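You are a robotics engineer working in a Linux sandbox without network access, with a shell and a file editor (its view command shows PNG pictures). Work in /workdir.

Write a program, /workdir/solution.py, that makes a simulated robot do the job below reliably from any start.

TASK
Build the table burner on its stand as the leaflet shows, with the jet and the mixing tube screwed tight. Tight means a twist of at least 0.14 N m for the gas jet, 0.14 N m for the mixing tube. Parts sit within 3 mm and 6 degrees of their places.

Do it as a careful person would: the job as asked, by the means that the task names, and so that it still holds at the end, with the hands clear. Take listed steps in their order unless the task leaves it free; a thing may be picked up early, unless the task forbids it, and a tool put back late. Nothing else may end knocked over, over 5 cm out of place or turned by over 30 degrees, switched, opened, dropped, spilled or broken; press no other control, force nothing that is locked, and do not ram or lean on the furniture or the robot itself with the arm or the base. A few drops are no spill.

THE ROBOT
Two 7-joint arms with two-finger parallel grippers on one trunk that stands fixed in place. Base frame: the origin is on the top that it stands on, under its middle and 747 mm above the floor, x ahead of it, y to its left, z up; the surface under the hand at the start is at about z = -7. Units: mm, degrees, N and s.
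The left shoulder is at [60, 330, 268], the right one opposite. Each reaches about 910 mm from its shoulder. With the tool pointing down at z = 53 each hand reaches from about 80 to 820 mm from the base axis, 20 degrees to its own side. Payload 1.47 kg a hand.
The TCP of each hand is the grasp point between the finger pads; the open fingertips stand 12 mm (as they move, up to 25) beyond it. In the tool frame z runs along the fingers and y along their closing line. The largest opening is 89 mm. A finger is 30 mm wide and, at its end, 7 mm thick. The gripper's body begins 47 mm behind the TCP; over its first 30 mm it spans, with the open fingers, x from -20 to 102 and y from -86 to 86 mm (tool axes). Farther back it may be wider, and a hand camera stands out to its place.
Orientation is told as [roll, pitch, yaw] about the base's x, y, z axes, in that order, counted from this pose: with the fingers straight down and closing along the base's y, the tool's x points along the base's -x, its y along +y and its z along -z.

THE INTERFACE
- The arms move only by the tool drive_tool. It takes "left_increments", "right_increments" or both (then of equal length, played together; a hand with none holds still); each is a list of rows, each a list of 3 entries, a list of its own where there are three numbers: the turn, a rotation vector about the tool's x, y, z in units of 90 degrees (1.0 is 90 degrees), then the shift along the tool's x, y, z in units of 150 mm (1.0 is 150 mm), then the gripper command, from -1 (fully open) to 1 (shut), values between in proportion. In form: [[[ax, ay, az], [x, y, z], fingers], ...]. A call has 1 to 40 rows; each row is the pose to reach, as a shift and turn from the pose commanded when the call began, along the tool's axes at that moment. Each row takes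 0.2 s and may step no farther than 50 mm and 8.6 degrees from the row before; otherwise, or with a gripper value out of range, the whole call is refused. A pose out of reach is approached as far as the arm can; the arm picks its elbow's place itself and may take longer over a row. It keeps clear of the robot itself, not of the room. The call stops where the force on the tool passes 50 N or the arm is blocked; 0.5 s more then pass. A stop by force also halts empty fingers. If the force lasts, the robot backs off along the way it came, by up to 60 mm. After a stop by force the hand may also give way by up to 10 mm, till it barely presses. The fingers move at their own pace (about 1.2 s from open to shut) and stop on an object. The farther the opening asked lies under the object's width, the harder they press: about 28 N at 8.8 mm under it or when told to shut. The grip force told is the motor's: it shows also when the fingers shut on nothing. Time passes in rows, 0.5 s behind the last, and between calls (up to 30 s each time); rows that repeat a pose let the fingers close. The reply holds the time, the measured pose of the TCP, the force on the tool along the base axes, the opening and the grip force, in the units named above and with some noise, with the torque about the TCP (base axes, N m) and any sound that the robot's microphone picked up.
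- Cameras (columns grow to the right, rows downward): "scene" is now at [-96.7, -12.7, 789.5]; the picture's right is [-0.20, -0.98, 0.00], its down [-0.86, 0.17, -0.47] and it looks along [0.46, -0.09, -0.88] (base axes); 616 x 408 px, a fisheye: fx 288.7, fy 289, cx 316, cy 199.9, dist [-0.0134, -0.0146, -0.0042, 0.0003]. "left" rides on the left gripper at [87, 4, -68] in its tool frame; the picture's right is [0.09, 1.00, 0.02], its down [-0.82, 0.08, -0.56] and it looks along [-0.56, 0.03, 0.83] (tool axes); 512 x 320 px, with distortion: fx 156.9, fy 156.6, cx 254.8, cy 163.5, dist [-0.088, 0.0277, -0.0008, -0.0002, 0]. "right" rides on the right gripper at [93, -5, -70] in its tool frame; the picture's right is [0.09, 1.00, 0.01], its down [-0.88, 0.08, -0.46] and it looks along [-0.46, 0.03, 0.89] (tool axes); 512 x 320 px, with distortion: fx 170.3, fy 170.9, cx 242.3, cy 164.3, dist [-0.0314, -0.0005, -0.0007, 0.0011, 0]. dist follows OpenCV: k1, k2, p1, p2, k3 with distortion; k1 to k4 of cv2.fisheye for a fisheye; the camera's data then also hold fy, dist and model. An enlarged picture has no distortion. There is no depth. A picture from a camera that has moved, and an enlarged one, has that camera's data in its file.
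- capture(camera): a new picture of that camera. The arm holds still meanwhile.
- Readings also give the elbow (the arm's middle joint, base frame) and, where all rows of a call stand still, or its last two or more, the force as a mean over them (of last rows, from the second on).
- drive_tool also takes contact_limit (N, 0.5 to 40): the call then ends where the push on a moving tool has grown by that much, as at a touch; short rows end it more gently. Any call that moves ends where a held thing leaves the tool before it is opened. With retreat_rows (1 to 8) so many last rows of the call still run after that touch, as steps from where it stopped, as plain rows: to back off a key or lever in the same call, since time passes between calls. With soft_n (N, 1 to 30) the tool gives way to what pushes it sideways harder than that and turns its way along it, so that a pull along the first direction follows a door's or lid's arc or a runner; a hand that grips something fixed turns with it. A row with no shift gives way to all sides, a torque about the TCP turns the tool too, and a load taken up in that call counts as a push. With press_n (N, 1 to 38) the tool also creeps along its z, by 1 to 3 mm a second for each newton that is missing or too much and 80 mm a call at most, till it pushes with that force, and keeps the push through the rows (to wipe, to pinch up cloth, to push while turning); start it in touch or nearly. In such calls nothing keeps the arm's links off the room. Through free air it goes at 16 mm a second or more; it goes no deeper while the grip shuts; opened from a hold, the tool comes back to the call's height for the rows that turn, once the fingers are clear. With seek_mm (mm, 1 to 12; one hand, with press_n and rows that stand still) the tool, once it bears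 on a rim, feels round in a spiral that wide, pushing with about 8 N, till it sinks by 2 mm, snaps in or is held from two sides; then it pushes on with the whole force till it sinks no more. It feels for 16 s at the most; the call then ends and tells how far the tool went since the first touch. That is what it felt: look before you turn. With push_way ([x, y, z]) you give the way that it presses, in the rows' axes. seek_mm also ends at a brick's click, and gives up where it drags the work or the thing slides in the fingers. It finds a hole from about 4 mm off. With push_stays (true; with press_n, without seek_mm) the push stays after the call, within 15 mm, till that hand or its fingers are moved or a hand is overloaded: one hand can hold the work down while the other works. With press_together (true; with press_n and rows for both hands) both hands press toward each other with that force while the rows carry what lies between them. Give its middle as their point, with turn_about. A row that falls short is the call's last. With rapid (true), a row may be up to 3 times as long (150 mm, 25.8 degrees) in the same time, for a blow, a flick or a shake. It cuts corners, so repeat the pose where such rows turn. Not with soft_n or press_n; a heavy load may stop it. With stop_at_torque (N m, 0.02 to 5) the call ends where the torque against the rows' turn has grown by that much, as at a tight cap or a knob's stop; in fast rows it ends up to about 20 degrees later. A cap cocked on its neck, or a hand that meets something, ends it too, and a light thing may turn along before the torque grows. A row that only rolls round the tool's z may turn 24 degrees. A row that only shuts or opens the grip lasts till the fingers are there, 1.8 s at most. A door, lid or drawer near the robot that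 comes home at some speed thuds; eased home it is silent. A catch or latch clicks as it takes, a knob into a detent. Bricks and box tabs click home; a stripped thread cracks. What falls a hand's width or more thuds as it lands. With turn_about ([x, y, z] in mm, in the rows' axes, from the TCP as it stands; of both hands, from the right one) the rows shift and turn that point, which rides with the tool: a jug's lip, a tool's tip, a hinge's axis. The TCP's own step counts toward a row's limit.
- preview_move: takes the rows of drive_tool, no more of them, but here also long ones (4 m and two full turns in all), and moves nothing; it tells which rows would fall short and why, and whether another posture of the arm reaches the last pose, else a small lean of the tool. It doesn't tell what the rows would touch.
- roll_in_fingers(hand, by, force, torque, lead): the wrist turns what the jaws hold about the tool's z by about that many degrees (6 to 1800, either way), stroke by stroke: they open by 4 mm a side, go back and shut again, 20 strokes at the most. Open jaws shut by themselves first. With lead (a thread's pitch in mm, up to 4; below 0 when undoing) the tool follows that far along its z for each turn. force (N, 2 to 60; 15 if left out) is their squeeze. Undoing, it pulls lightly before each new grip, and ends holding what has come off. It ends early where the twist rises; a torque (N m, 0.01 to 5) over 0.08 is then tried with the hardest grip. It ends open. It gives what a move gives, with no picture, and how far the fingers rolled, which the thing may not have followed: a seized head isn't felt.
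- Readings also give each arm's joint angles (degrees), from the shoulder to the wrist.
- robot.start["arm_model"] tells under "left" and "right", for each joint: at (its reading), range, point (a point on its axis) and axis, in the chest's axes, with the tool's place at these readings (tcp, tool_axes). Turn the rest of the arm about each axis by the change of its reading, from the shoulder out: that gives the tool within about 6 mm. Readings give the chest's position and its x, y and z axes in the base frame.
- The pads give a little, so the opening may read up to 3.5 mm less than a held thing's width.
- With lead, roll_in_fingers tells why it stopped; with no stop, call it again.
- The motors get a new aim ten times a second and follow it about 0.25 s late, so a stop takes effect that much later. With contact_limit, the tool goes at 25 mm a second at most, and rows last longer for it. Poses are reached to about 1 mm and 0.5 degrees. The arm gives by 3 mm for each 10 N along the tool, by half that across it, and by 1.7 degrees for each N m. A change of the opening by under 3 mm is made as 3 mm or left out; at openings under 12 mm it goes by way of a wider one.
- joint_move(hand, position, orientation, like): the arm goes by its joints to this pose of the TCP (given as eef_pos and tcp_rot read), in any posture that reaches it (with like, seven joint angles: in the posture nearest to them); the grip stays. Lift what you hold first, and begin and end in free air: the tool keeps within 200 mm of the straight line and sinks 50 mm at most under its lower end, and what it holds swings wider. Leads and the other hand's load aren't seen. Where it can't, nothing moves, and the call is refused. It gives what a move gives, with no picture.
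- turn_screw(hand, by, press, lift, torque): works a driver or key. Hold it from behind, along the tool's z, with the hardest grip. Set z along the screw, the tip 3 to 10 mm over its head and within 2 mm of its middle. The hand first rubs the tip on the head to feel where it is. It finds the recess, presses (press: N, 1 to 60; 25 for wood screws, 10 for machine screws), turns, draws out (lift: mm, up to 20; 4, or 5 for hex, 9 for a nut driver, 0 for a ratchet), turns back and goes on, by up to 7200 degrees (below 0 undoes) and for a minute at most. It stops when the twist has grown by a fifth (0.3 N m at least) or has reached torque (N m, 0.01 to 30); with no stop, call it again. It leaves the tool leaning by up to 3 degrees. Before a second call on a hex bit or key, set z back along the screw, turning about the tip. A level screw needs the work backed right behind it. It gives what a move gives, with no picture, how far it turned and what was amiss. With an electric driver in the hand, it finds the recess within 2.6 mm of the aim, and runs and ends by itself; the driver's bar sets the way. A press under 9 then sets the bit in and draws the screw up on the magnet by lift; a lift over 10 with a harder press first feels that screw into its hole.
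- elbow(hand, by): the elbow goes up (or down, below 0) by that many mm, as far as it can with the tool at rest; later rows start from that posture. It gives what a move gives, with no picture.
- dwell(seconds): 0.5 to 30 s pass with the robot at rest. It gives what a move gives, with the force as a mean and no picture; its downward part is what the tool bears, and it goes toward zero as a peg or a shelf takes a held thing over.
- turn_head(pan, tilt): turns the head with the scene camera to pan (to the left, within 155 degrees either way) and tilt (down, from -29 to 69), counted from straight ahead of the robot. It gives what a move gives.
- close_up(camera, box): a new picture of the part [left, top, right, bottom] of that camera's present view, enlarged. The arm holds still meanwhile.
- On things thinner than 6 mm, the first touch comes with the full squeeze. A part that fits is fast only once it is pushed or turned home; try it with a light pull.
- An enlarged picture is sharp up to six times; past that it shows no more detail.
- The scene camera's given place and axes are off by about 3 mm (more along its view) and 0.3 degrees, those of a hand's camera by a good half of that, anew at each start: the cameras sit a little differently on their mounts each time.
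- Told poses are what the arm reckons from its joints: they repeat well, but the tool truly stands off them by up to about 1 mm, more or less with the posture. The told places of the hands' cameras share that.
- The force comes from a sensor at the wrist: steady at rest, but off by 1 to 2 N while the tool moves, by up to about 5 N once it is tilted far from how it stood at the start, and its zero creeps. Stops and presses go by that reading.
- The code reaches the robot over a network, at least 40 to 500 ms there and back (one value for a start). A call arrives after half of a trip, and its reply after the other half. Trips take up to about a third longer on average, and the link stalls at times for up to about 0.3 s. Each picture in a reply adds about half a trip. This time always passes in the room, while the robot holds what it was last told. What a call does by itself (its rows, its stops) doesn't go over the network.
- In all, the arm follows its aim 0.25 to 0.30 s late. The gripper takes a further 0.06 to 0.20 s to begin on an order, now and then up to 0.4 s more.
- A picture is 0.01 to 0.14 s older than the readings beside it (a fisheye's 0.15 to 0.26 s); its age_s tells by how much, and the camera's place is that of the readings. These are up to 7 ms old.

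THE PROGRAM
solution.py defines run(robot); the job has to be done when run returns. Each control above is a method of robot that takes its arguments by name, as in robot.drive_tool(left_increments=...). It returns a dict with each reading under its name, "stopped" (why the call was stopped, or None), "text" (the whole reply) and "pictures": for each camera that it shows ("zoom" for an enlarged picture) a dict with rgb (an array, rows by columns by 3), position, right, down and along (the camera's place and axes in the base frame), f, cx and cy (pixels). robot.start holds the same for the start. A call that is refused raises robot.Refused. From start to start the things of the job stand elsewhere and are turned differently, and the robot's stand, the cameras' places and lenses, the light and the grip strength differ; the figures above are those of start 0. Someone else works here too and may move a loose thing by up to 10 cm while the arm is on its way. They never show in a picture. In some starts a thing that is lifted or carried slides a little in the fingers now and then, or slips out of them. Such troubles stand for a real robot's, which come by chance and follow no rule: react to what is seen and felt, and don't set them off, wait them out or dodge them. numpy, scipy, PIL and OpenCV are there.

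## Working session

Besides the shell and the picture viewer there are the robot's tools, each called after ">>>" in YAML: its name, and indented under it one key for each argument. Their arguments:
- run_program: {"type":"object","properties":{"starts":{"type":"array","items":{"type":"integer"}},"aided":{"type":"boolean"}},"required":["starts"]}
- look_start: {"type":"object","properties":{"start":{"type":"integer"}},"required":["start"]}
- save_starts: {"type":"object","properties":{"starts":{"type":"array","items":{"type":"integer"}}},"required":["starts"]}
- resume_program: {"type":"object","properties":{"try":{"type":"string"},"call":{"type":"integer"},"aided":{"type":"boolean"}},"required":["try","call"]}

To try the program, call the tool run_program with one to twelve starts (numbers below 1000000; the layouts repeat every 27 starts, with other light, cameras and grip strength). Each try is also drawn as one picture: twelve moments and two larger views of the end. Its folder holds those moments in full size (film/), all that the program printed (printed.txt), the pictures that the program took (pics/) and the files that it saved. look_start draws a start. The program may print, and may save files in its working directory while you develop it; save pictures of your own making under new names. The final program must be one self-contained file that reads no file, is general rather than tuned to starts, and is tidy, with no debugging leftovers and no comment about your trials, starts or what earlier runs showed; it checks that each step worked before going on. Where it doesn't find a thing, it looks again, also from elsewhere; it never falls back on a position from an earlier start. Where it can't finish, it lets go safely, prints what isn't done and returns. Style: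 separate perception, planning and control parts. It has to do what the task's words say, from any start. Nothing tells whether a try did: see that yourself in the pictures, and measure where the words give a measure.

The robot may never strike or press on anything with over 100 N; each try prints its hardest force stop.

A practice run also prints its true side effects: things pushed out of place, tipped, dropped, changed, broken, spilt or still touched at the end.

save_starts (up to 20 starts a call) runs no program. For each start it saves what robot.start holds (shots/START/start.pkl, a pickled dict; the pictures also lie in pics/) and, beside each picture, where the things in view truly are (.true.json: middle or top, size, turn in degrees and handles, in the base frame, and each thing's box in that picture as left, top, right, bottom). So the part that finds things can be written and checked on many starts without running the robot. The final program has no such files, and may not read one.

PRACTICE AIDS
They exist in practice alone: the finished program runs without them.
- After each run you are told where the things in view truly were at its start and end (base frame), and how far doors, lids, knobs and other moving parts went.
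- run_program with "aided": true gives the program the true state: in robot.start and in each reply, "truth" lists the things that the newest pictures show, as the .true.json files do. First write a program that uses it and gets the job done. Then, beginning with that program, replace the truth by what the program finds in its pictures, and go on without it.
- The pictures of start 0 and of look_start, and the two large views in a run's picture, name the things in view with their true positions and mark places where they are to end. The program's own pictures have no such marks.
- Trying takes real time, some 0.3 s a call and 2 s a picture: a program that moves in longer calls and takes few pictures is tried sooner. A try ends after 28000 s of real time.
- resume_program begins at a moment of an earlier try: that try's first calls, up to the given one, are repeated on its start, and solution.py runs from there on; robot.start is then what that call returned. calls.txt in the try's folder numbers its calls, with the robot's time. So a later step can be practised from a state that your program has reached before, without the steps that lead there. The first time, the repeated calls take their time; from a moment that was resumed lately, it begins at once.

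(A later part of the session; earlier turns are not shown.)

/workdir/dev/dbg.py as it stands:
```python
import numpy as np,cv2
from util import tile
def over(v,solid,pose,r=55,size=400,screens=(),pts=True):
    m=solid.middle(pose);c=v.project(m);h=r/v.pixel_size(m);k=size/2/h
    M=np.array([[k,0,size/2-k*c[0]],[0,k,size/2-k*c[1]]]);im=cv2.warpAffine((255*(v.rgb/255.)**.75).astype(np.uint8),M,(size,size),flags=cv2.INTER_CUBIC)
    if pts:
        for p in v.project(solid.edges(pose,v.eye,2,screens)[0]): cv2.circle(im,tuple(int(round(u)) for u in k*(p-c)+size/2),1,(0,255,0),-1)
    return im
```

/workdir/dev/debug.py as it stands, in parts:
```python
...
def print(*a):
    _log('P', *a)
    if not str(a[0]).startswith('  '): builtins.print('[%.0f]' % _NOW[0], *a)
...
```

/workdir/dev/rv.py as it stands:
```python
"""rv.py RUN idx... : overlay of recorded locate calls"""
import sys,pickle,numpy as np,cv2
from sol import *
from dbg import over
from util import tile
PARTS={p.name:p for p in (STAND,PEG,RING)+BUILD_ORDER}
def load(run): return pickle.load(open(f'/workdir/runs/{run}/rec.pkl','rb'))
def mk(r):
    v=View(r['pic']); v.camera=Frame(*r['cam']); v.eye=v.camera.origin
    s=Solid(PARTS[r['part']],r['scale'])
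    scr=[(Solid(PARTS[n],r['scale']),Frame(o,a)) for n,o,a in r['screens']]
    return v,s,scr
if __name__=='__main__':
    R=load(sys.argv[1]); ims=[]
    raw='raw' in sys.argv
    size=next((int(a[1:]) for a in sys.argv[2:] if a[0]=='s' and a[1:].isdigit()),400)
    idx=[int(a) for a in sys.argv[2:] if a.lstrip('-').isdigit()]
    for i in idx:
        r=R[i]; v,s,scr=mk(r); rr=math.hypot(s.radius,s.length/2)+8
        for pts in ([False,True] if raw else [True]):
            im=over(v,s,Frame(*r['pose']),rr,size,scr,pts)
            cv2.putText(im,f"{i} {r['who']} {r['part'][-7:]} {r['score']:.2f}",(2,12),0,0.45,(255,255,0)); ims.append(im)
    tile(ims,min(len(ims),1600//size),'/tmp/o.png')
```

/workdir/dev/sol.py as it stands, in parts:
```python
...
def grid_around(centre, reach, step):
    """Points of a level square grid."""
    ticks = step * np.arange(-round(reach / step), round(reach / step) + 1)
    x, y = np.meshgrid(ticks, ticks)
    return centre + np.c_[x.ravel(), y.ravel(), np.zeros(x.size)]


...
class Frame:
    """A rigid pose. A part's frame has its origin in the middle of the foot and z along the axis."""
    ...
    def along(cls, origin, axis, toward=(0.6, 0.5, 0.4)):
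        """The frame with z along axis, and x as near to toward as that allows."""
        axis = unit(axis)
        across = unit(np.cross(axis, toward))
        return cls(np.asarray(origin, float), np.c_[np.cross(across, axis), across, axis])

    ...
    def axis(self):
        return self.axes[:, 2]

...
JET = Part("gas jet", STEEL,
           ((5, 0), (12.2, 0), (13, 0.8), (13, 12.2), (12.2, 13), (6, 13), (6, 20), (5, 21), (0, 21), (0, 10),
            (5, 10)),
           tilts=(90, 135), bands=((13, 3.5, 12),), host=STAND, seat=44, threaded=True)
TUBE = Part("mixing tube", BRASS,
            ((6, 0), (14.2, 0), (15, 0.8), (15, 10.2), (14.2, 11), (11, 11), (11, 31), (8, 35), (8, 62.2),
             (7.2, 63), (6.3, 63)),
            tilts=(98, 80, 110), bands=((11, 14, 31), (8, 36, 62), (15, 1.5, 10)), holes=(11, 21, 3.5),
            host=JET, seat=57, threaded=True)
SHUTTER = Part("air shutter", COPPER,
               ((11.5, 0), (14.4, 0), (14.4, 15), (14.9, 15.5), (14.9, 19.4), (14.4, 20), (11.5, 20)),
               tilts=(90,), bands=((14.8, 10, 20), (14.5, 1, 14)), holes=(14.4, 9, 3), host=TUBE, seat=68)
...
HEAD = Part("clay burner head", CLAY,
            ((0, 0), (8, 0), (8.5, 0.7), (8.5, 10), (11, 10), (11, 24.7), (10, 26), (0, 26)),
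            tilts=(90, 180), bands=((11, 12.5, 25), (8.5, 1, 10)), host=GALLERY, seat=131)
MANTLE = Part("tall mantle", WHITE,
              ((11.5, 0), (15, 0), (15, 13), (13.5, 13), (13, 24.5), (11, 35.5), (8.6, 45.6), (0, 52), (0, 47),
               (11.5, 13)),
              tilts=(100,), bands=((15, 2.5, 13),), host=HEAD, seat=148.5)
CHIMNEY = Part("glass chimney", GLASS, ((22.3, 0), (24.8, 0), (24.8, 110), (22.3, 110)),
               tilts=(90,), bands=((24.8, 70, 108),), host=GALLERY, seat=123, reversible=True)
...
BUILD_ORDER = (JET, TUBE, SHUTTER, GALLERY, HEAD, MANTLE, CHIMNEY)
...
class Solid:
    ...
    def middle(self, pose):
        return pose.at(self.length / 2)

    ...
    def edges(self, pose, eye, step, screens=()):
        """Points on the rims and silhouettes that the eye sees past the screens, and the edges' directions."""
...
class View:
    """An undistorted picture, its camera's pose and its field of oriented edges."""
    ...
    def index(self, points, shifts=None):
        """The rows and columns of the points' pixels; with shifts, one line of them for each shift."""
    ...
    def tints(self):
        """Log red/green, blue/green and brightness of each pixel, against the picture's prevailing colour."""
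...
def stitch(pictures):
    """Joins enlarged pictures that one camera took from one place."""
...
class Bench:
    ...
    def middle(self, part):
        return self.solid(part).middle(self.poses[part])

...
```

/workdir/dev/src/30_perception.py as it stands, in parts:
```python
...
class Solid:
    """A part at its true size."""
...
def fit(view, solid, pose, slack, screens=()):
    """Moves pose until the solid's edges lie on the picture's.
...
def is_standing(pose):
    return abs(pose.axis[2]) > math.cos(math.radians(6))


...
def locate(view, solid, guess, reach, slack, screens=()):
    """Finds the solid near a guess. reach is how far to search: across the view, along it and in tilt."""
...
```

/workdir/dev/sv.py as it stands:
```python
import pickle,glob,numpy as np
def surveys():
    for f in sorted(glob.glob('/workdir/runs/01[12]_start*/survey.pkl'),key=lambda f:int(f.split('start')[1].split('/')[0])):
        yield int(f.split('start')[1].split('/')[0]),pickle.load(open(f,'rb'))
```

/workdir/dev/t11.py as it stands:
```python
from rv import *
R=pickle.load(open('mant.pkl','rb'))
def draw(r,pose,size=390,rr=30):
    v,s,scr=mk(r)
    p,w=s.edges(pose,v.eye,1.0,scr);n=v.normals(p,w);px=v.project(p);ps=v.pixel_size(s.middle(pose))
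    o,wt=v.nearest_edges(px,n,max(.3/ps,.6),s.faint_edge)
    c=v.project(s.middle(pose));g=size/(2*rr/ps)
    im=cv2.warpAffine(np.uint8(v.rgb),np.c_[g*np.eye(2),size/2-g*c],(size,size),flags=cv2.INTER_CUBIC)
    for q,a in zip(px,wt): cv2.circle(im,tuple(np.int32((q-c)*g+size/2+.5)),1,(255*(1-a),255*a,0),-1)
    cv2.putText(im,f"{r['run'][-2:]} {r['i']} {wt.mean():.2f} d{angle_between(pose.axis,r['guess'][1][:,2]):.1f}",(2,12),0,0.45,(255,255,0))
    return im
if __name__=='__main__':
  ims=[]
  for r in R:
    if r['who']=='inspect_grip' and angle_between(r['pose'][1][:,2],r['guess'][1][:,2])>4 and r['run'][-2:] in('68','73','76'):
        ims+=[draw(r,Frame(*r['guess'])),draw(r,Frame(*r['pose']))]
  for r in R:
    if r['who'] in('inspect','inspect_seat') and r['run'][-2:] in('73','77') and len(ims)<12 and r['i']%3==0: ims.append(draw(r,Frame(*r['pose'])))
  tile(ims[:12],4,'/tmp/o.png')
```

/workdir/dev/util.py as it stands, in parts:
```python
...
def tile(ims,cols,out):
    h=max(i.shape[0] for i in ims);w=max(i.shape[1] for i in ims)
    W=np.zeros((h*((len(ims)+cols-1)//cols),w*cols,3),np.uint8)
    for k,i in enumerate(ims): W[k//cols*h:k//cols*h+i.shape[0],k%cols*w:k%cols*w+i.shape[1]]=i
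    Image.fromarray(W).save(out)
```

View /tmp/o.png

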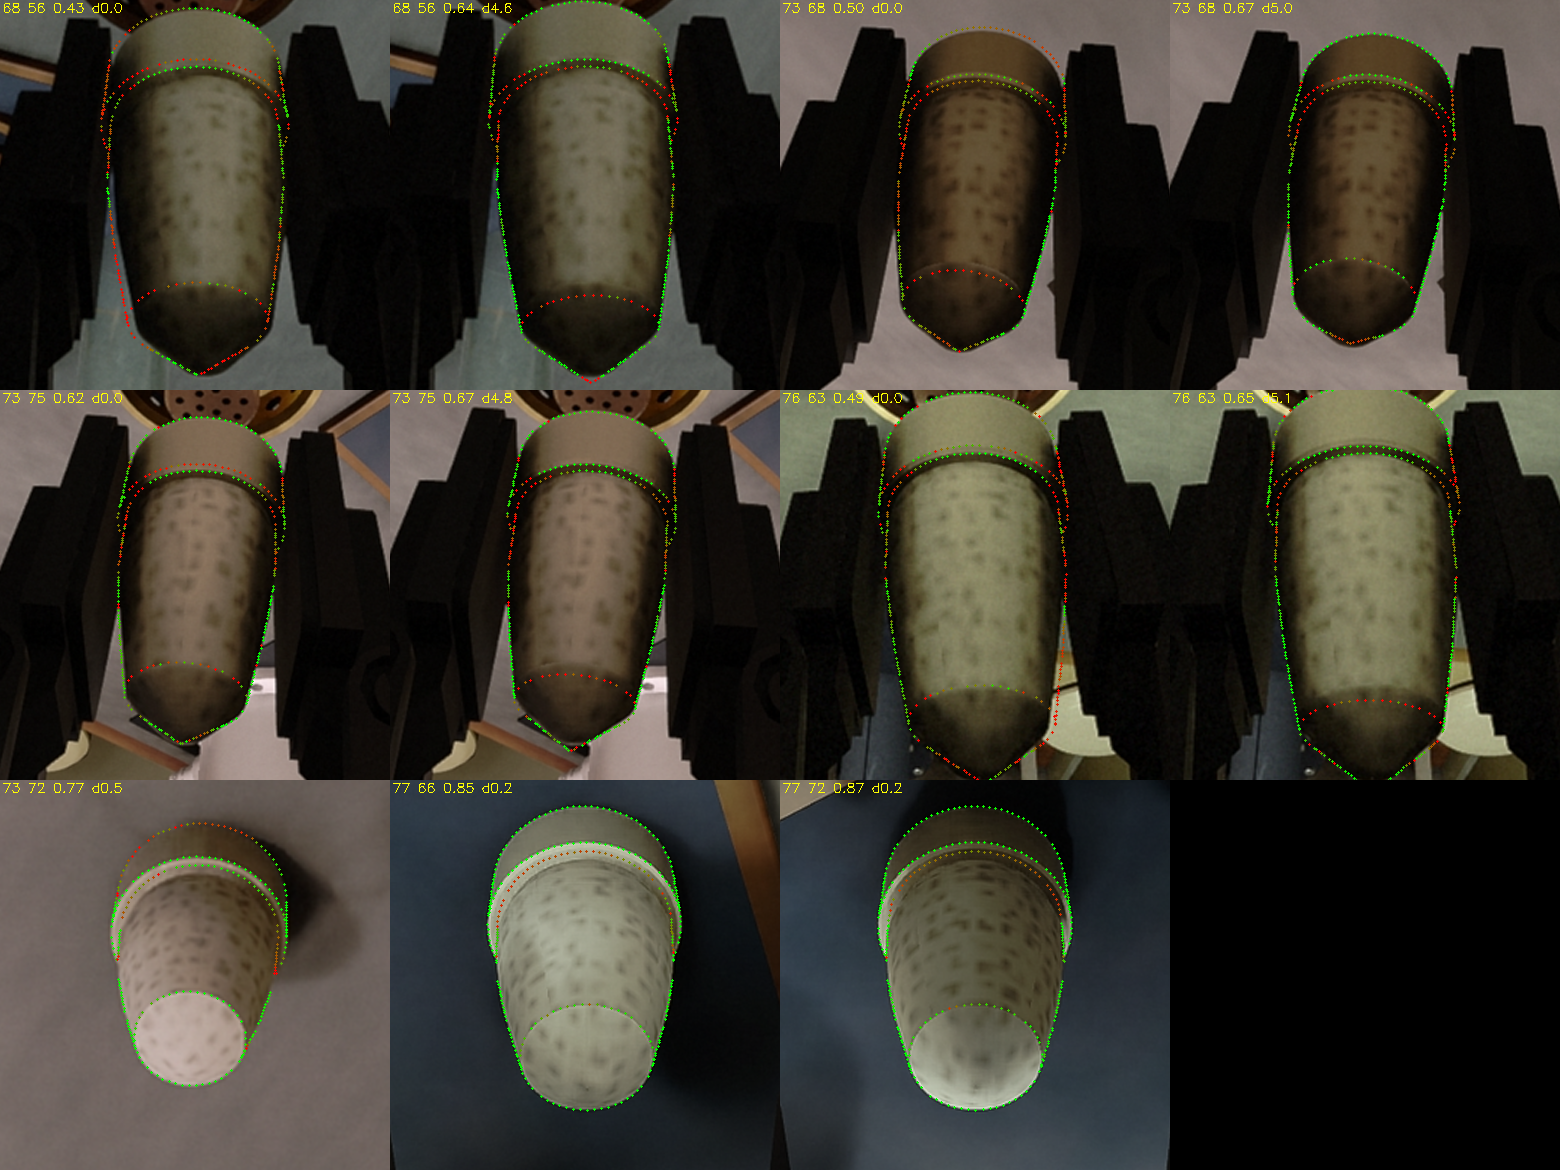

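```bash
cd /workdir/dev; export OMP_NUM_THREADS=1 OPENBLAS_NUM_THREADS=1
cat > t12.py <<'EOF'
from t11 import *
import time
np.set_printoptions(precision=2,suppress=True,linewidth=200)
D=[];seen=set()
for r in R:
    key=(r['run'],r['who'])
    if key in seen or r['score']<.55 or not is_standing(Frame(*r['guess'])) or r['who']=='inspect_seat': continue
    seen.add(key);v,s,scr=mk(r)
    f=locate(v,s,Frame(*r['guess']),(8,5,0),(5,5,.03),scr)
    D.append([r,v,scr,f.pose])
def outline(p):
    Rc,Hc,r0,r1,h1,r2,h2,r3,h3,r4,h4=p
    return ((11.5,0),(Rc,0),(Rc,Hc),(r0,Hc),(r1,h1),(r2,h2),(r3,h3),(r4,h4),(0,h4+.01),(0,47),(11.5,13))
def ev(p,upd=False):
    part=replace(MANTLE,outline=outline(p));sc=[]
    for d in D:
        r,v,scr,pose=d;f=fit(v,Solid(part,r['scale']),pose,(3,3,.03),scr);sc.append(f.score)
        if upd:d[3]=f.pose
    return np.mean(sc)
p=np.array([15,13,12.7,13,24.5,11,35.5,8.6,45.6,1,51.5]);t=time.time()
print(len(D),ev([15,13,13.5,13,24.5,11,35.5,8.6,45.6,0.01,52]));best=ev(p,1);print(best,time.time()-t)
W=np.array([.5,1,1,.7,5,.7,5,.7,1,1.5,1])
for step in (.5,.3,.2):
    for k in range(len(p)):
        for sg in (1,-1):
            ok=False
            while 1:
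                q=p.copy();q[k]+=sg*step*W[k];e=ev(q)
                if e>best: best,p,ok=e,q,True
                else: break
            if ok: break
    print(step,best,p,flush=True)
EOF
python3 t12.py
```

```text
34 0.7229470499239616
0.7188105705486606 1.0329113006591797
0.5 0.7315766419985524 [15.25 13.   12.7  13.   24.5  11.   35.5   8.6  45.6   1.75 51.5 ]
0.3 0.7345505792340731 [15.25 13.6  12.7  13.   24.5  11.   35.5   8.6  45.9   2.2  51.5 ]
0.2 0.7487294310939929 [15.15 13.6  12.7  13.42 22.5  11.14 35.5   8.6  46.1   2.2  51.5 ]
```

```bash
cd /workdir/dev; export OMP_NUM_THREADS=1 OPENBLAS_NUM_THREADS=1
cat > t13.py <<'EOF'
from t11 import *
ims=[]
for r in R:
    if (r['run'][-2:],r['i']) in (('76',63),('73',75),('77',66)) or (not is_standing(Frame(*r['guess'])) and len(ims)<2):
        im=np.uint8(255*(r['pic']['rgb']/255.)**.7)[:,110:400];ims.append(cv2.resize(im,None,fx=2.6,fy=2.6,interpolation=cv2.INTER_CUBIC))
tile(ims[-4:],2,'/tmp/o.png')
EOF
python3 t13.py
```

```text
(no output)
```

View /tmp/o.png

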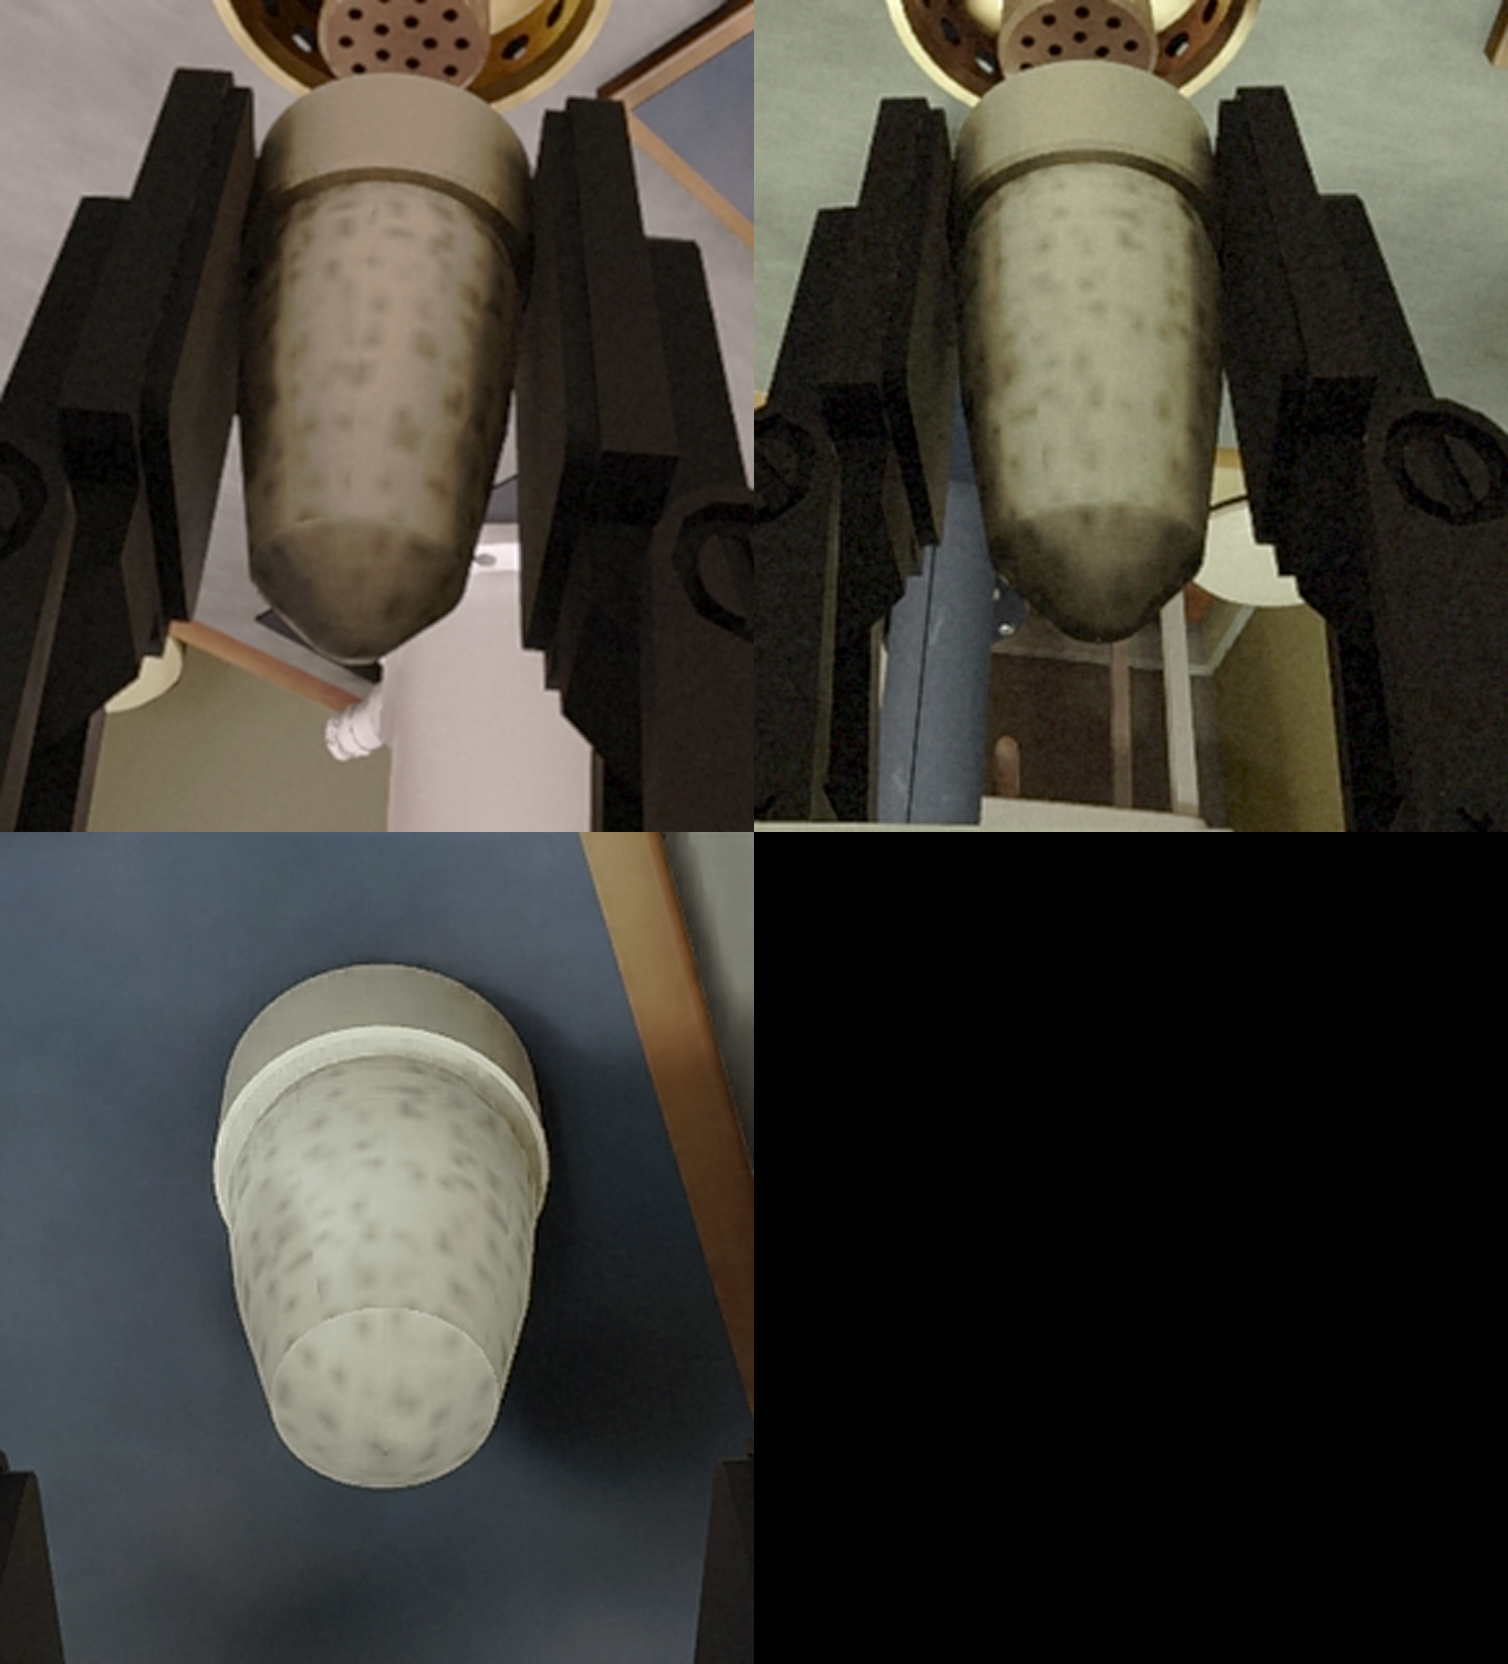

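```bash
cd /workdir/dev; export OMP_NUM_THREADS=1 OPENBLAS_NUM_THREADS=1
python3 - <<'EOF'
import glob,pickle,numpy as np,collections
out=collections.defaultdict(list)
for f in sorted(glob.glob('/workdir/runs/01[789]_start*/rec.pkl')):
    run=f.split('/')[-2];seen=set()
    for i,r in enumerate(pickle.load(open(f,'rb'))):
        key=(r['part'],r['who'],round(r['guess'][1][2,2]))
        if key in seen or r['score']<.45: continue
        seen.add(key);r['run']=run;r['i']=i;out[r['part']].append(r)
for k,v in out.items(): pickle.dump(v,open(f'/tmp/rec_{k.split()[-1]}.pkl','wb'));print(k,len(v))
EOF
cat > t12.py <<'EOF'
from rv import *
import time
np.set_printoptions(precision=2,suppress=True,linewidth=200)
def refit(part,outline):
  R=pickle.load(open(f'/tmp/rec_{part.name.split()[-1]}.pkl','rb'));D=[]
  part=replace(part,outline=outline)
  for r in R:
    if r['who'] not in('inspect','inspect_grip') or not is_standing(Frame(*r['guess'])): continue
    v,s,scr=mk(r);g=Frame(*r['guess'])
    if r['who']=='inspect': g=Frame(g.origin)
    f=locate(v,Solid(part,r['scale']),g,(8,5,0),(5,5,.03),scr)
    if f.score>.5: D.append([r,v,scr,f.pose])
  def ev(o,upd=False):
    pt=replace(part,outline=o);sc=[]
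    for d in D:
        r,v,scr,pose=d;f=fit(v,Solid(pt,r['scale']),pose,(3,3,.03),scr);sc.append(f.score)
        if upd:d[3]=f.pose
    return np.mean(sc)
  o=np.array(outline,float);groups=[]
  for c in (0,1):
    g=[0]
    for k in range(1,len(o)+1):
        if k<len(o) and o[k,c]==o[k-1,c]: g.append(k);continue
        if 0<o[g[0],c] and not (c==1 and o[g[0],1]==o[:,1].max()): groups.append((g,c))
        g=[k]
  best=ev(o,1);print(part.name,len(D),best,flush=True)
  for step in (.4,.2):
    for g,c in groups:
        for sg in (1,-1):
            ok=False
            for _ in range(3):
                q=o.copy();q[g,c]+=sg*step*(1 if c else .5);e=ev(q)
                if e>best+.0015 and (Solid(replace(part,outline=q),1).sharp==Solid(part,1).sharp).all(): best,o,ok=e,q,True
                else: break
            if ok: break
    best=ev(o,1)
  print(best,[tuple(np.round(x,2).tolist()) for x in o],flush=True)
if sys.argv[1]=='0':
  refit(MANTLE,((11.5, 0), (14.2,0),(15, 0.8), (15, 13.2), (14.2,14), (12.5, 14), (13.4, 21), (11.1, 35.5), (8.6, 46), (2.5,51.7), (0, 52), (0, 47),(11.5, 13)))
  refit(HEAD,HEAD.outline)
else:
  for p in (TUBE,SHUTTER,JET,CHIMNEY): refit(p,p.outline)
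EOF
timeout 560 python3 t12.py 0 > o0.txt & timeout 560 python3 t12.py 1 > o1.txt; wait; cat o0.txt o1.txt
```

```text
burner stand 72
gas jet 96
mixing tube 115
air shutter 54
pierced gallery 71
clay burner head 71
tall mantle 51
glass chimney 50
tall mantle 34 0.7373569526287886
0.7648537382806231 [(11.7, 0.0), (14.7, 0.0), (15.0, 0.8), (15.0, 13.6), (14.2, 14.0), (12.5, 14.0), (13.6, 20.2), (11.1, 35.5), (8.5, 46.0), (2.1, 51.7), (0.0, 52.0), (0.0, 47.0), (11.5, 13.0)]
clay burner head 34 0.7568318425334434
0.7763625361051338 [(0.0, 0.0), (8.2, 0.0), (8.5, 0.7), (8.5, 9.6), (10.8, 9.6), (10.8, 24.7), (10.0, 26.0), (0.0, 26.0)]
mixing tube 41 0.7001292993412216
0.7061140957363521 [(6.0, 0.0), (14.1, 0.0), (15.0, 0.8), (15.0, 10.2), (14.2, 11.0), (11.0, 11.0), (11.0, 31.0), (8.0, 35.0), (8.0, 61.8), (7.1, 63.0), (6.3, 63.0)]
air shutter 36 0.7221990010503434
0.7541027099862723 [(12.1, 0.0), (14.4, 0.0), (14.4, 15.0), (15.0, 15.5), (15.0, 19.4), (14.4, 20.0), (11.3, 20.0)]
gas jet 51 0.7990573898192089
0.8123223627135466 [(5.0, 0.0), (12.2, 0.0), (12.9, 0.6), (12.9, 11.8), (12.2, 13.0), (6.0, 13.0), (6.0, 20.0), (4.8, 21.0), (0.0, 21.0), (0.0, 10.0), (5.0, 10.0)]
glass chimney 31 0.7176279327354638
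0.7253257688469765 [(22.4, 0.0), (24.8, 0.0), (24.8, 110.0), (22.3, 110.0)]
```

```bash
cd /workdir/dev; export OMP_NUM_THREADS=1 OPENBLAS_NUM_THREADS=1
cat > t13.py <<'EOF'
from rv import *
np.set_printoptions(precision=1,suppress=True,linewidth=200)
NEW={MANTLE:((11.7, 0), (15, 0), (15, 13.4), (14.2, 14), (12.5, 14), (13.6, 20.2), (11.1, 35.5), (8.5, 46), (2.1, 51.7), (0, 52), (0, 47), (11.7, 13)),
HEAD:((0, 0), (8.2, 0), (8.5, 0.7), (8.5, 9.6), (10.8, 9.6), (10.8, 24.7), (10, 26), (0, 26)),
SHUTTER:((11.4, 0), (14.4, 0), (14.4, 15), (15, 15.5), (15, 19.4), (14.4, 20), (11.4, 20)),
JET:((5, 0), (12.2, 0), (12.9, 0.6), (12.9, 12), (12.2, 13), (6, 13), (6, 20), (4.8, 21), (0, 21), (0, 10), (5, 10))}
for part in BUILD_ORDER[int(sys.argv[1])::2]:
  R=[r for r in pickle.load(open(f'/tmp/rec_{part.name.split()[-1]}.pkl','rb')) if r['who']=='inspect_grip' and is_standing(Frame(*r['guess']))]
  for tag,o in (('old',part.outline),('new',NEW.get(part))):
    if not o: continue
    out=[]
    for r in R:
        v,s,scr=mk(r);g=Frame(*r['guess']);s=Solid(replace(part,outline=o),r['scale'])
        tool=min((Frame(a,b) for a,b,_ in r['tools'].values()),key=g.distance_to)
        if tool.axis[2]>-.95: continue
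        f=locate(v,s,g,(8,5,12),(3,3,3))
        out.append(np.r_[(f.pose.origin-g.origin)@tool.axes,57.3*((f.pose.axis-g.axis)@tool.axes)[:2],100*f.score])
    out=np.array(out);print(part.name,tag,len(out),'mean',out.mean(0),'sd',out.std(0),'tiltx',np.sort(out[:,3]),flush=True)
EOF
python3 t13.py 0 > o0.txt & python3 t13.py 1 > o1.txt; wait; cat o0.txt o1.txt
```

```text
gas jet old 25 mean [-0.3  0.2  0.4 -0.  -0.  78.1] sd [0.3 0.6 0.4 0.3 0.3 3.1] tiltx [-0.5 -0.5 -0.4 -0.4 -0.4 -0.3 -0.3 -0.3 -0.2 -0.2 -0.1 -0.  -0.  -0.  -0.   0.1  0.1  0.1  0.2  0.2  0.2  0.2  0.4  0.6  0.6]
gas jet new 25 mean [-0.2  0.2  0.3 -0.   0.  79. ] sd [0.3 0.5 0.4 0.3 0.3 3.2] tiltx [-0.6 -0.5 -0.5 -0.3 -0.3 -0.3 -0.2 -0.2 -0.2 -0.1 -0.1 -0.  -0.   0.   0.   0.1  0.2  0.2  0.2  0.3  0.3  0.3  0.5  0.6  0.6]
air shutter old 18 mean [-0.5  0.2  0.5  0.5  0.1 70.6] sd [0.3 0.3 0.5 0.2 0.3 4.4] tiltx [-0.1  0.4  0.4  0.4  0.4  0.5  0.5  0.5  0.5  0.5  0.6  0.6  0.6  0.6  0.6  0.7  0.7  0.9]
air shutter new 18 mean [-0.5  0.2  0.5  0.5  0.2 71.7] sd [0.3 0.3 0.5 0.2 0.3 4.4] tiltx [-0.2  0.4  0.4  0.4  0.4  0.5  0.5  0.5  0.5  0.5  0.5  0.5  0.6  0.6  0.7  0.7  0.7  0.9]
clay burner head old 17 mean [-0.8  0.   1.4 -0.5 -0.  67.2] sd [0.3 0.4 0.7 0.4 0.2 5.3] tiltx [-1.1 -1.1 -1.1 -0.8 -0.7 -0.6 -0.5 -0.5 -0.5 -0.3 -0.3 -0.3 -0.3 -0.1 -0.1 -0.1  0.3]
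clay burner head new 17 mean [-0.7  0.   1.3 -0.1 -0.1 71.1] sd [0.4 0.4 0.7 0.3 0.2 5.1] tiltx [-0.8 -0.8 -0.5 -0.4 -0.3 -0.3 -0.2 -0.2 -0.1 -0.   0.1  0.1  0.2  0.2  0.2  0.2  0.4]
glass chimney old 12 mean [-1.4 -0.3  0.5  0.5  0.3 67.3] sd [1.1 0.4 1.2 0.5 0.3 3.9] tiltx [-0.2 -0.1  0.   0.1  0.2  0.2  0.3  0.6  0.9  1.2  1.2  1.3]/workdir/dev/t13.py:18: RuntimeWarning: Mean of empty slice.
  out=np.array(out);print(part.name,tag,len(out),'mean',out.mean(0),'sd',out.std(0),'tiltx',np.sort(out[:,3]),flush=True)
numpy/_core/_methods.py:144: RuntimeWarning: invalid value encountered in scalar divide
  ret = ret.dtype.type(ret / rcount)
numpy/_core/_methods.py:222: RuntimeWarning: Degrees of freedom <= 0 for slice
  ret = _var(a, axis=axis, dtype=dtype, out=out, ddof=ddof,
numpy/_core/_methods.py:180: RuntimeWarning: invalid value encountered in divide
  arrmean = um.true_divide(arrmean, div, out=arrmean,
numpy/_core/_methods.py:214: RuntimeWarning: invalid value encountered in scalar divide
  ret = ret.dtype.type(ret / rcount)
Traceback (most recent call last):
  File "/workdir/dev/t13.py", line 18, in <module>
    out=np.array(out);print(part.name,tag,len(out),'mean',out.mean(0),'sd',out.std(0),'tiltx',np.sort(out[:,3]),flush=True)
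                                                                                                      ~~~^^^^^
IndexError: too many indices for array: array is 1-dimensional, but 2 were indexed
```

```bash
cd /workdir/dev; export OMP_NUM_THREADS=1 OPENBLAS_NUM_THREADS=1; python3 t13.py 3; cd ../runs/019_start71; grep -n " P " log.txt;  grep -n -B12 -A12 "P Setback" log.txt | cut -c1-200
```

```text
pierced gallery old 15 mean [ 0.   0.1  0.1 -0.3 -0.  76.3] sd [0.3 0.4 0.4 0.2 0.3 4.2] tiltx [-0.8 -0.6 -0.4 -0.4 -0.4 -0.4 -0.3 -0.2 -0.2 -0.1 -0.1 -0.1 -0.  -0.   0. ]
tall mantle old 16 mean [-0.4 -0.1  1.2 -2.5  0.  63.4] sd [0.3 0.5 0.6 2.2 0.5 3. ] tiltx [-5.1 -5.1 -5.  -5.  -4.8 -4.7 -4.5 -1.9 -0.7 -0.7 -0.5 -0.5 -0.4 -0.4 -0.2 -0.1]
tall mantle new 16 mean [-0.8 -0.1  1.2  0.5  0.1 67.5] sd [0.3 0.5 0.7 0.5 0.3 3.6] tiltx [-0.5 -0.3 -0.2 -0.1 -0.   0.1  0.5  0.6  0.6  0.7  0.7  0.8  0.9  1.   1.   1.3]
380:[ 604] P Setback: neither arm can get at the tall mantle.
472:[ 710] P The burner is built.
368-[ 592]  LOC56 inspect_mouth pierced gallery score 0.69 foot [313.59  74.66  97.65] d [-0.51 -0.54 -0.35] az -122 tilt 0.3 dang 0.3
369-[ 594]   . drive r  [313.6, 75.3, 173.9] [0.0, -0.5, -100.3] F [-0.4, 0.3, -0.1] w 20.5 28.1 
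370-[ 594]   T clay burner head [314.0, 75.0, 148.0] tilt 0
371-[ 598]   . drive r {'contact_limit': 3} [313.7, 75.8, 159.8] [0.0, -0.5, -100.3] F [-0.6, -0.2, 0.4] w 20.5 28.0  stopped in row 17 (right hand): TOUCH; the commanded pose now lies on the row's li
372-[ 598]   T pierced gallery [314.0, 75.0, 114.0] tilt 0
373-[ 598]   T clay burner head [314.0, 76.0, 134.0] tilt 0
374-[ 600]   . drive r  [313.7, 75.8, 159.8] [0.0, -0.5, -100.3] F [-0.5, 0.2, 0.0] w 32.3 0.0 
375-[ 600]   T clay burner head [314.0, 75.0, 134.0] tilt 0
376-[ 602]   . drive r  [314.1, 76.5, 209.5] [0.0, -0.5, -100.3] F [-0.3, 0.4, -0.2] w 32.3 0.1 
377-[ 602]  LOC57 inspect_seat clay burner head score 0.86 foot [313.88  76.58 124.07] d [-0.12  1.25  1.58] az -76 tilt 1.0 dang 1.0
378-[ 604]   . joint r  [323.4, -487.6, 321.6] [-1.9, -1.4, -155.5] F [-0.8, 0.2, -0.1] w 32.3 0.1 q [ 34 -49 -42 128 -29  94 -22] dq 1
379-[ 604]  GRASPS tall mantle 0 0.9s None
380:[ 604] P Setback: neither arm can get at the tall mantle.
381-[ 614]   . joint l  [297.4, 41.2, 262.9] [0.0, -0.1, 60.0] F [0.4, 0.5, -0.5] w 66.7 0.1 q [ 50 -20   0 131   0  69 -70] dq 1
382-[ 615]  LOC58 review_burner burner stand score 0.81 foot [313.72  74.72  -0.97] d [-0.33 -0.36 -0.11] az 84 tilt 0.1 dang 0.1
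383-[ 615]  LOC59 inspect_seat tall mantle score 0.28 foot [312.38  65.46 136.69] d [-1.73 -7.17 -2.36] az 101 tilt 5.0 dang 5.0
384-[ 615]  LOC60 inspect_seat clay burner head score 0.80 foot [313.33  75.06 122.97] d [-0.39  0.33  0.49] az -99 tilt 0.0 dang 0.0
385-[ 619]   . joint l  [324.1, 485.6, 322.1] [2.2, 0.2, 107.1] F [0.7, 0.6, -0.6] w 66.7 0.1 q [ 33 -49 -41 128 -29  94 -71] dq 2
386-[ 622]   . joint r  [368.6, -325.4, 162.7] [0.2, 0.0, -179.9] F [-0.4, 0.4, 0.0] w 32.3 0.0 q [  1 -27   0 154   0  53   1] dq 0
387-[ 623]  LOC61 inspect tall mantle score 0.81 foot [ 330.63 -324.07    9.04] d [-7.16  4.65  9.03] az -169 tilt 0.3 dang 0.5
388-[ 623]  ANY 0.81 [ 330.46 -324.06    8.7 ] az -171 tilt 0.4
389-[ 623]  GRASPS tall mantle 66 0.2s right cost 3.4 w 28.2 slant 0 lean 0 camup 0.0 fit True [ 0.    0.   27.11]
390-[ 626]   . joint r  [330.9, -323.7, 137.8] [0.2, 0.2, -179.8] F [-0.4, 0.1, -0.3] w 32.3 0.1 q [  1 -34   0 163   0  51   1] dq 0
391-[ 627]  LOC62 inspect tall mantle score 0.82 foot [ 330.8  -324.13    9.51] d [ 0.23 -0.    0.47] az 160 tilt 0.2 dang 0.2
392-[ 627]  ANY 0.82 [ 330.79 -324.13    9.46] az 161 tilt 0.2
```

```bash
cd /workdir/dev; cat t3.py; cat t7.py
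```

```text
from sol import *
from sv import surveys
import time,pickle
np.set_printoptions(precision=2,suppress=True,linewidth=200)
GT=pickle.load(open('gt.pkl','rb'))
res={}
import sys
for n,s in itertools.islice(surveys(),int(sys.argv[1]),None,2):
    v=View(stitch(s['z4']));T={t['name']:t for t in s['truth']}
    b=Bench();b.scale=T['burner stand']['size'][0]/124;b.table=T['burner stand']['foot_top_z'][0]
    S=Survey(v,b);b.leaflet=S.leaflet();b.boards=S.boards()
    off=(GT[n,STAND.name][0]-T['burner stand']['centre'])[:2]
    L=T['table burner leaflet'];l=b.leaflet
    bs=[t for t in s['truth'] if 'board' in t['name']]
    if 0: print(n,'leaf',None if l is None else (np.round(l.frame.origin[:2]-off-L['centre'][:2]),round(l.width-L['size'][0]),round(math.degrees(math.atan2(l.frame.axes[1,0],l.frame.axes[0,0]))-L['yaw']-90)),
      'boards',[min((round(np.linalg.norm(x.frame.origin[:2]-off-t['centre'][:2])),round((math.degrees(math.atan2(x.frame.axes[1,0],x.frame.axes[0,0]))-t['yaw']+45)%90-45)) for t in bs) for x in b.boards])
    assert len(b.boards)==2
    for part in (STAND,GALLERY,TUBE,RING,SHUTTER,MANTLE,HEAD,JET,PEG,CHIMNEY):
        so=b.solid(part);t0=time.time()
        f=S.sightings(part,[0]);t1=time.time()
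        if part.name in T and part is not STAND: f+=S.sightings(part,part.tilts)
        f.sort(key=lambda x:-x.score);t2=time.time()
        if part.name in T:
            o,a=GT[n,part.name];good=lambda x:np.linalg.norm(x.pose.at(so.length/2)-o-a*so.length/2)<16 and (angle_between(a,x.pose.axis)<20 or part is CHIMNEY and angle_between(a,x.pose.axis)>160)
            b.poses[part]=Frame.along(o,a)
        else:
            good=lambda x:x.pose.distance_to(f[0].pose)<8
            b.poses[part]=f[0].pose
        S.account_for(part,b.poses[part])
        bad=[x for x in f if not good(x)]
        res.setdefault(part.name,[]).append([n,max([x.score for x in f if good(x)]+[0]),bad[0].score if bad else 0,t1-t0,t2-t1])
        if bad and bad[0].score>res[part.name][-1][1]-0.03 and part is not PEG: print('   ',part.name,np.array(res[part.name][-1]),bad[0].pose.origin,bad[0].pose.axis,'gt',b.poses[part].origin,b.poses[part].axis)
for k,r in res.items():
    r=np.array(r);print(k,r[:,3:].mean(0));print('  true ',r[:,1]);print('  false',r[:,2])
# offline test of suspects(): run dir, first pics, later pics, part index, scale, table
from sol import *
from util import load
import sys,time
np.set_printoptions(precision=0,suppress=True)
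d='/workdir/runs/'+sys.argv[1]
def ov(k): return View(stitch([load(f'{d}/pics/{k+i:03d}_zoom.png') for i in range(3)]))
a,v=ov(int(sys.argv[2])),ov(int(sys.argv[3]));part=BUILD_ORDER[int(sys.argv[4])]
b=Bench();b.scale=float(sys.argv[5]);b.table=float(sys.argv[6]);S=Survey(v,b);b.leaflet=S.leaflet();b.boards=S.boards()
for m in (1,0):
    S=Survey(v,b)
    if m:
        S.skip_unchanged(a);cv2.imwrite('/tmp/o.png',(v.rgb*(0.35+0.65*S.unexplained[...,None]))[...,::-1])
    t=time.time()
    for p in S.suspects(part,3): print(m,b.solid(part).middle(p),round(angle_between(p.axis,UP)),'%.2f'%S.check(part,p).score)
    print(time.time()-t)
```

```bash
cd /workdir/dev; export OMP_NUM_THREADS=1 OPENBLAS_NUM_THREADS=1
python3 - <<'EOF'
from sol import *
from sv import surveys
import pickle
np.set_printoptions(precision=2,suppress=True,linewidth=200)
GT=pickle.load(open('gt.pkl','rb'))
for n,s in surveys():
    v=View(stitch(s['z4']));T={t['name']:t for t in s['truth']};t=v.tints()
    so=Solid(CHIMNEY,T['burner stand']['size'][0]/124);pose=Frame.along(*GT[n,CHIMNEY.name])
    p,_=so.edges(pose,v.eye,2);m=so.middle(pose);c=t[v.index(m+.85*(p-m))]
    B=[x for x in s['truth'] if 'board' in x['name']][-2:]
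    f=np.median(np.concatenate([t[v.index(grid_around(np.array(b['centre'],float),60,5))] for b in B]),0)
    print(n,'felt',f,'chim',np.median(c,0),'p85 blue %.2f'%np.percentile(c[:,1],85))
EOF
```

```text
0 felt [-0.16  0.18 -0.42] chim [-0.05 -0.03 -0.11] p85 blue 0.04
1 felt [-0.19  0.15 -0.22] chim [-0.06 -0.03 -0.05] p85 blue 0.02
3 felt [-0.16  0.24 -0.47] chim [-0.04 -0.04 -0.21] p85 blue -0.01
4 felt [-0.1   0.2  -0.53] chim [-0.06 -0.02 -0.25] p85 blue 0.04
5 felt [-0.16  0.23 -0.41] chim [-0.04 -0.03 -0.13] p85 blue -0.00
6 felt [-0.1   0.18 -0.33] chim [-0.04  0.01 -0.1 ] p85 blue 0.02
7 felt [-0.15  0.18 -0.4 ] chim [-0.1   0.01 -0.44] p85 blue 0.10
8 felt [-0.14  0.16 -0.37] chim [-0.06 -0.01 -0.11] p85 blue 0.04
9 felt [-0.11  0.26 -0.42] chim [-0.07 -0.05 -0.28] p85 blue 0.08
10 felt [-0.2   0.19 -0.38] chim [-0.06 -0.02 -0.06] p85 blue -0.01
11 felt [-0.12  0.2  -0.35] chim [-0.07  0.06 -0.26] p85 blue 0.19
13 felt [-0.15  0.23 -0.34] chim [-0.13  0.11 -0.44] p85 blue 0.20
42 felt [-0.12  0.31 -0.53] chim [-0.03 -0.04 -0.16] p85 blue -0.02
43 felt [-0.11  0.19 -0.27] chim [-0.05 -0.01  0.18] p85 blue -0.00
45 felt [-0.11  0.25 -0.45] chim [-0.04 -0.01 -0.15] p85 blue 0.04
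46 felt [-0.13  0.19 -0.57] chim [-0.06 -0.01  0.03] p85 blue -0.01
47 felt [-0.12  0.21 -0.41] chim [-0.04 -0.02 -0.15] p85 blue 0.00
49 felt [-0.19  0.15 -0.57] chim [-0.06 -0.01 -0.18] p85 blue 0.14
50 felt [-0.1   0.19 -0.35] chim [-0.03  0.02 -0.26] p85 blue 0.14
51 felt [-0.13  0.19 -0.41] chim [-0.06 -0.01 -0.33] p85 blue 0.08
52 felt [-0.12  0.27 -0.6 ] chim [-0.04 -0.01 -0.17] p85 blue 0.03
53 felt [-0.13  0.24 -0.54] chim [-0.05  0.08 -0.27] p85 blue 0.21
```

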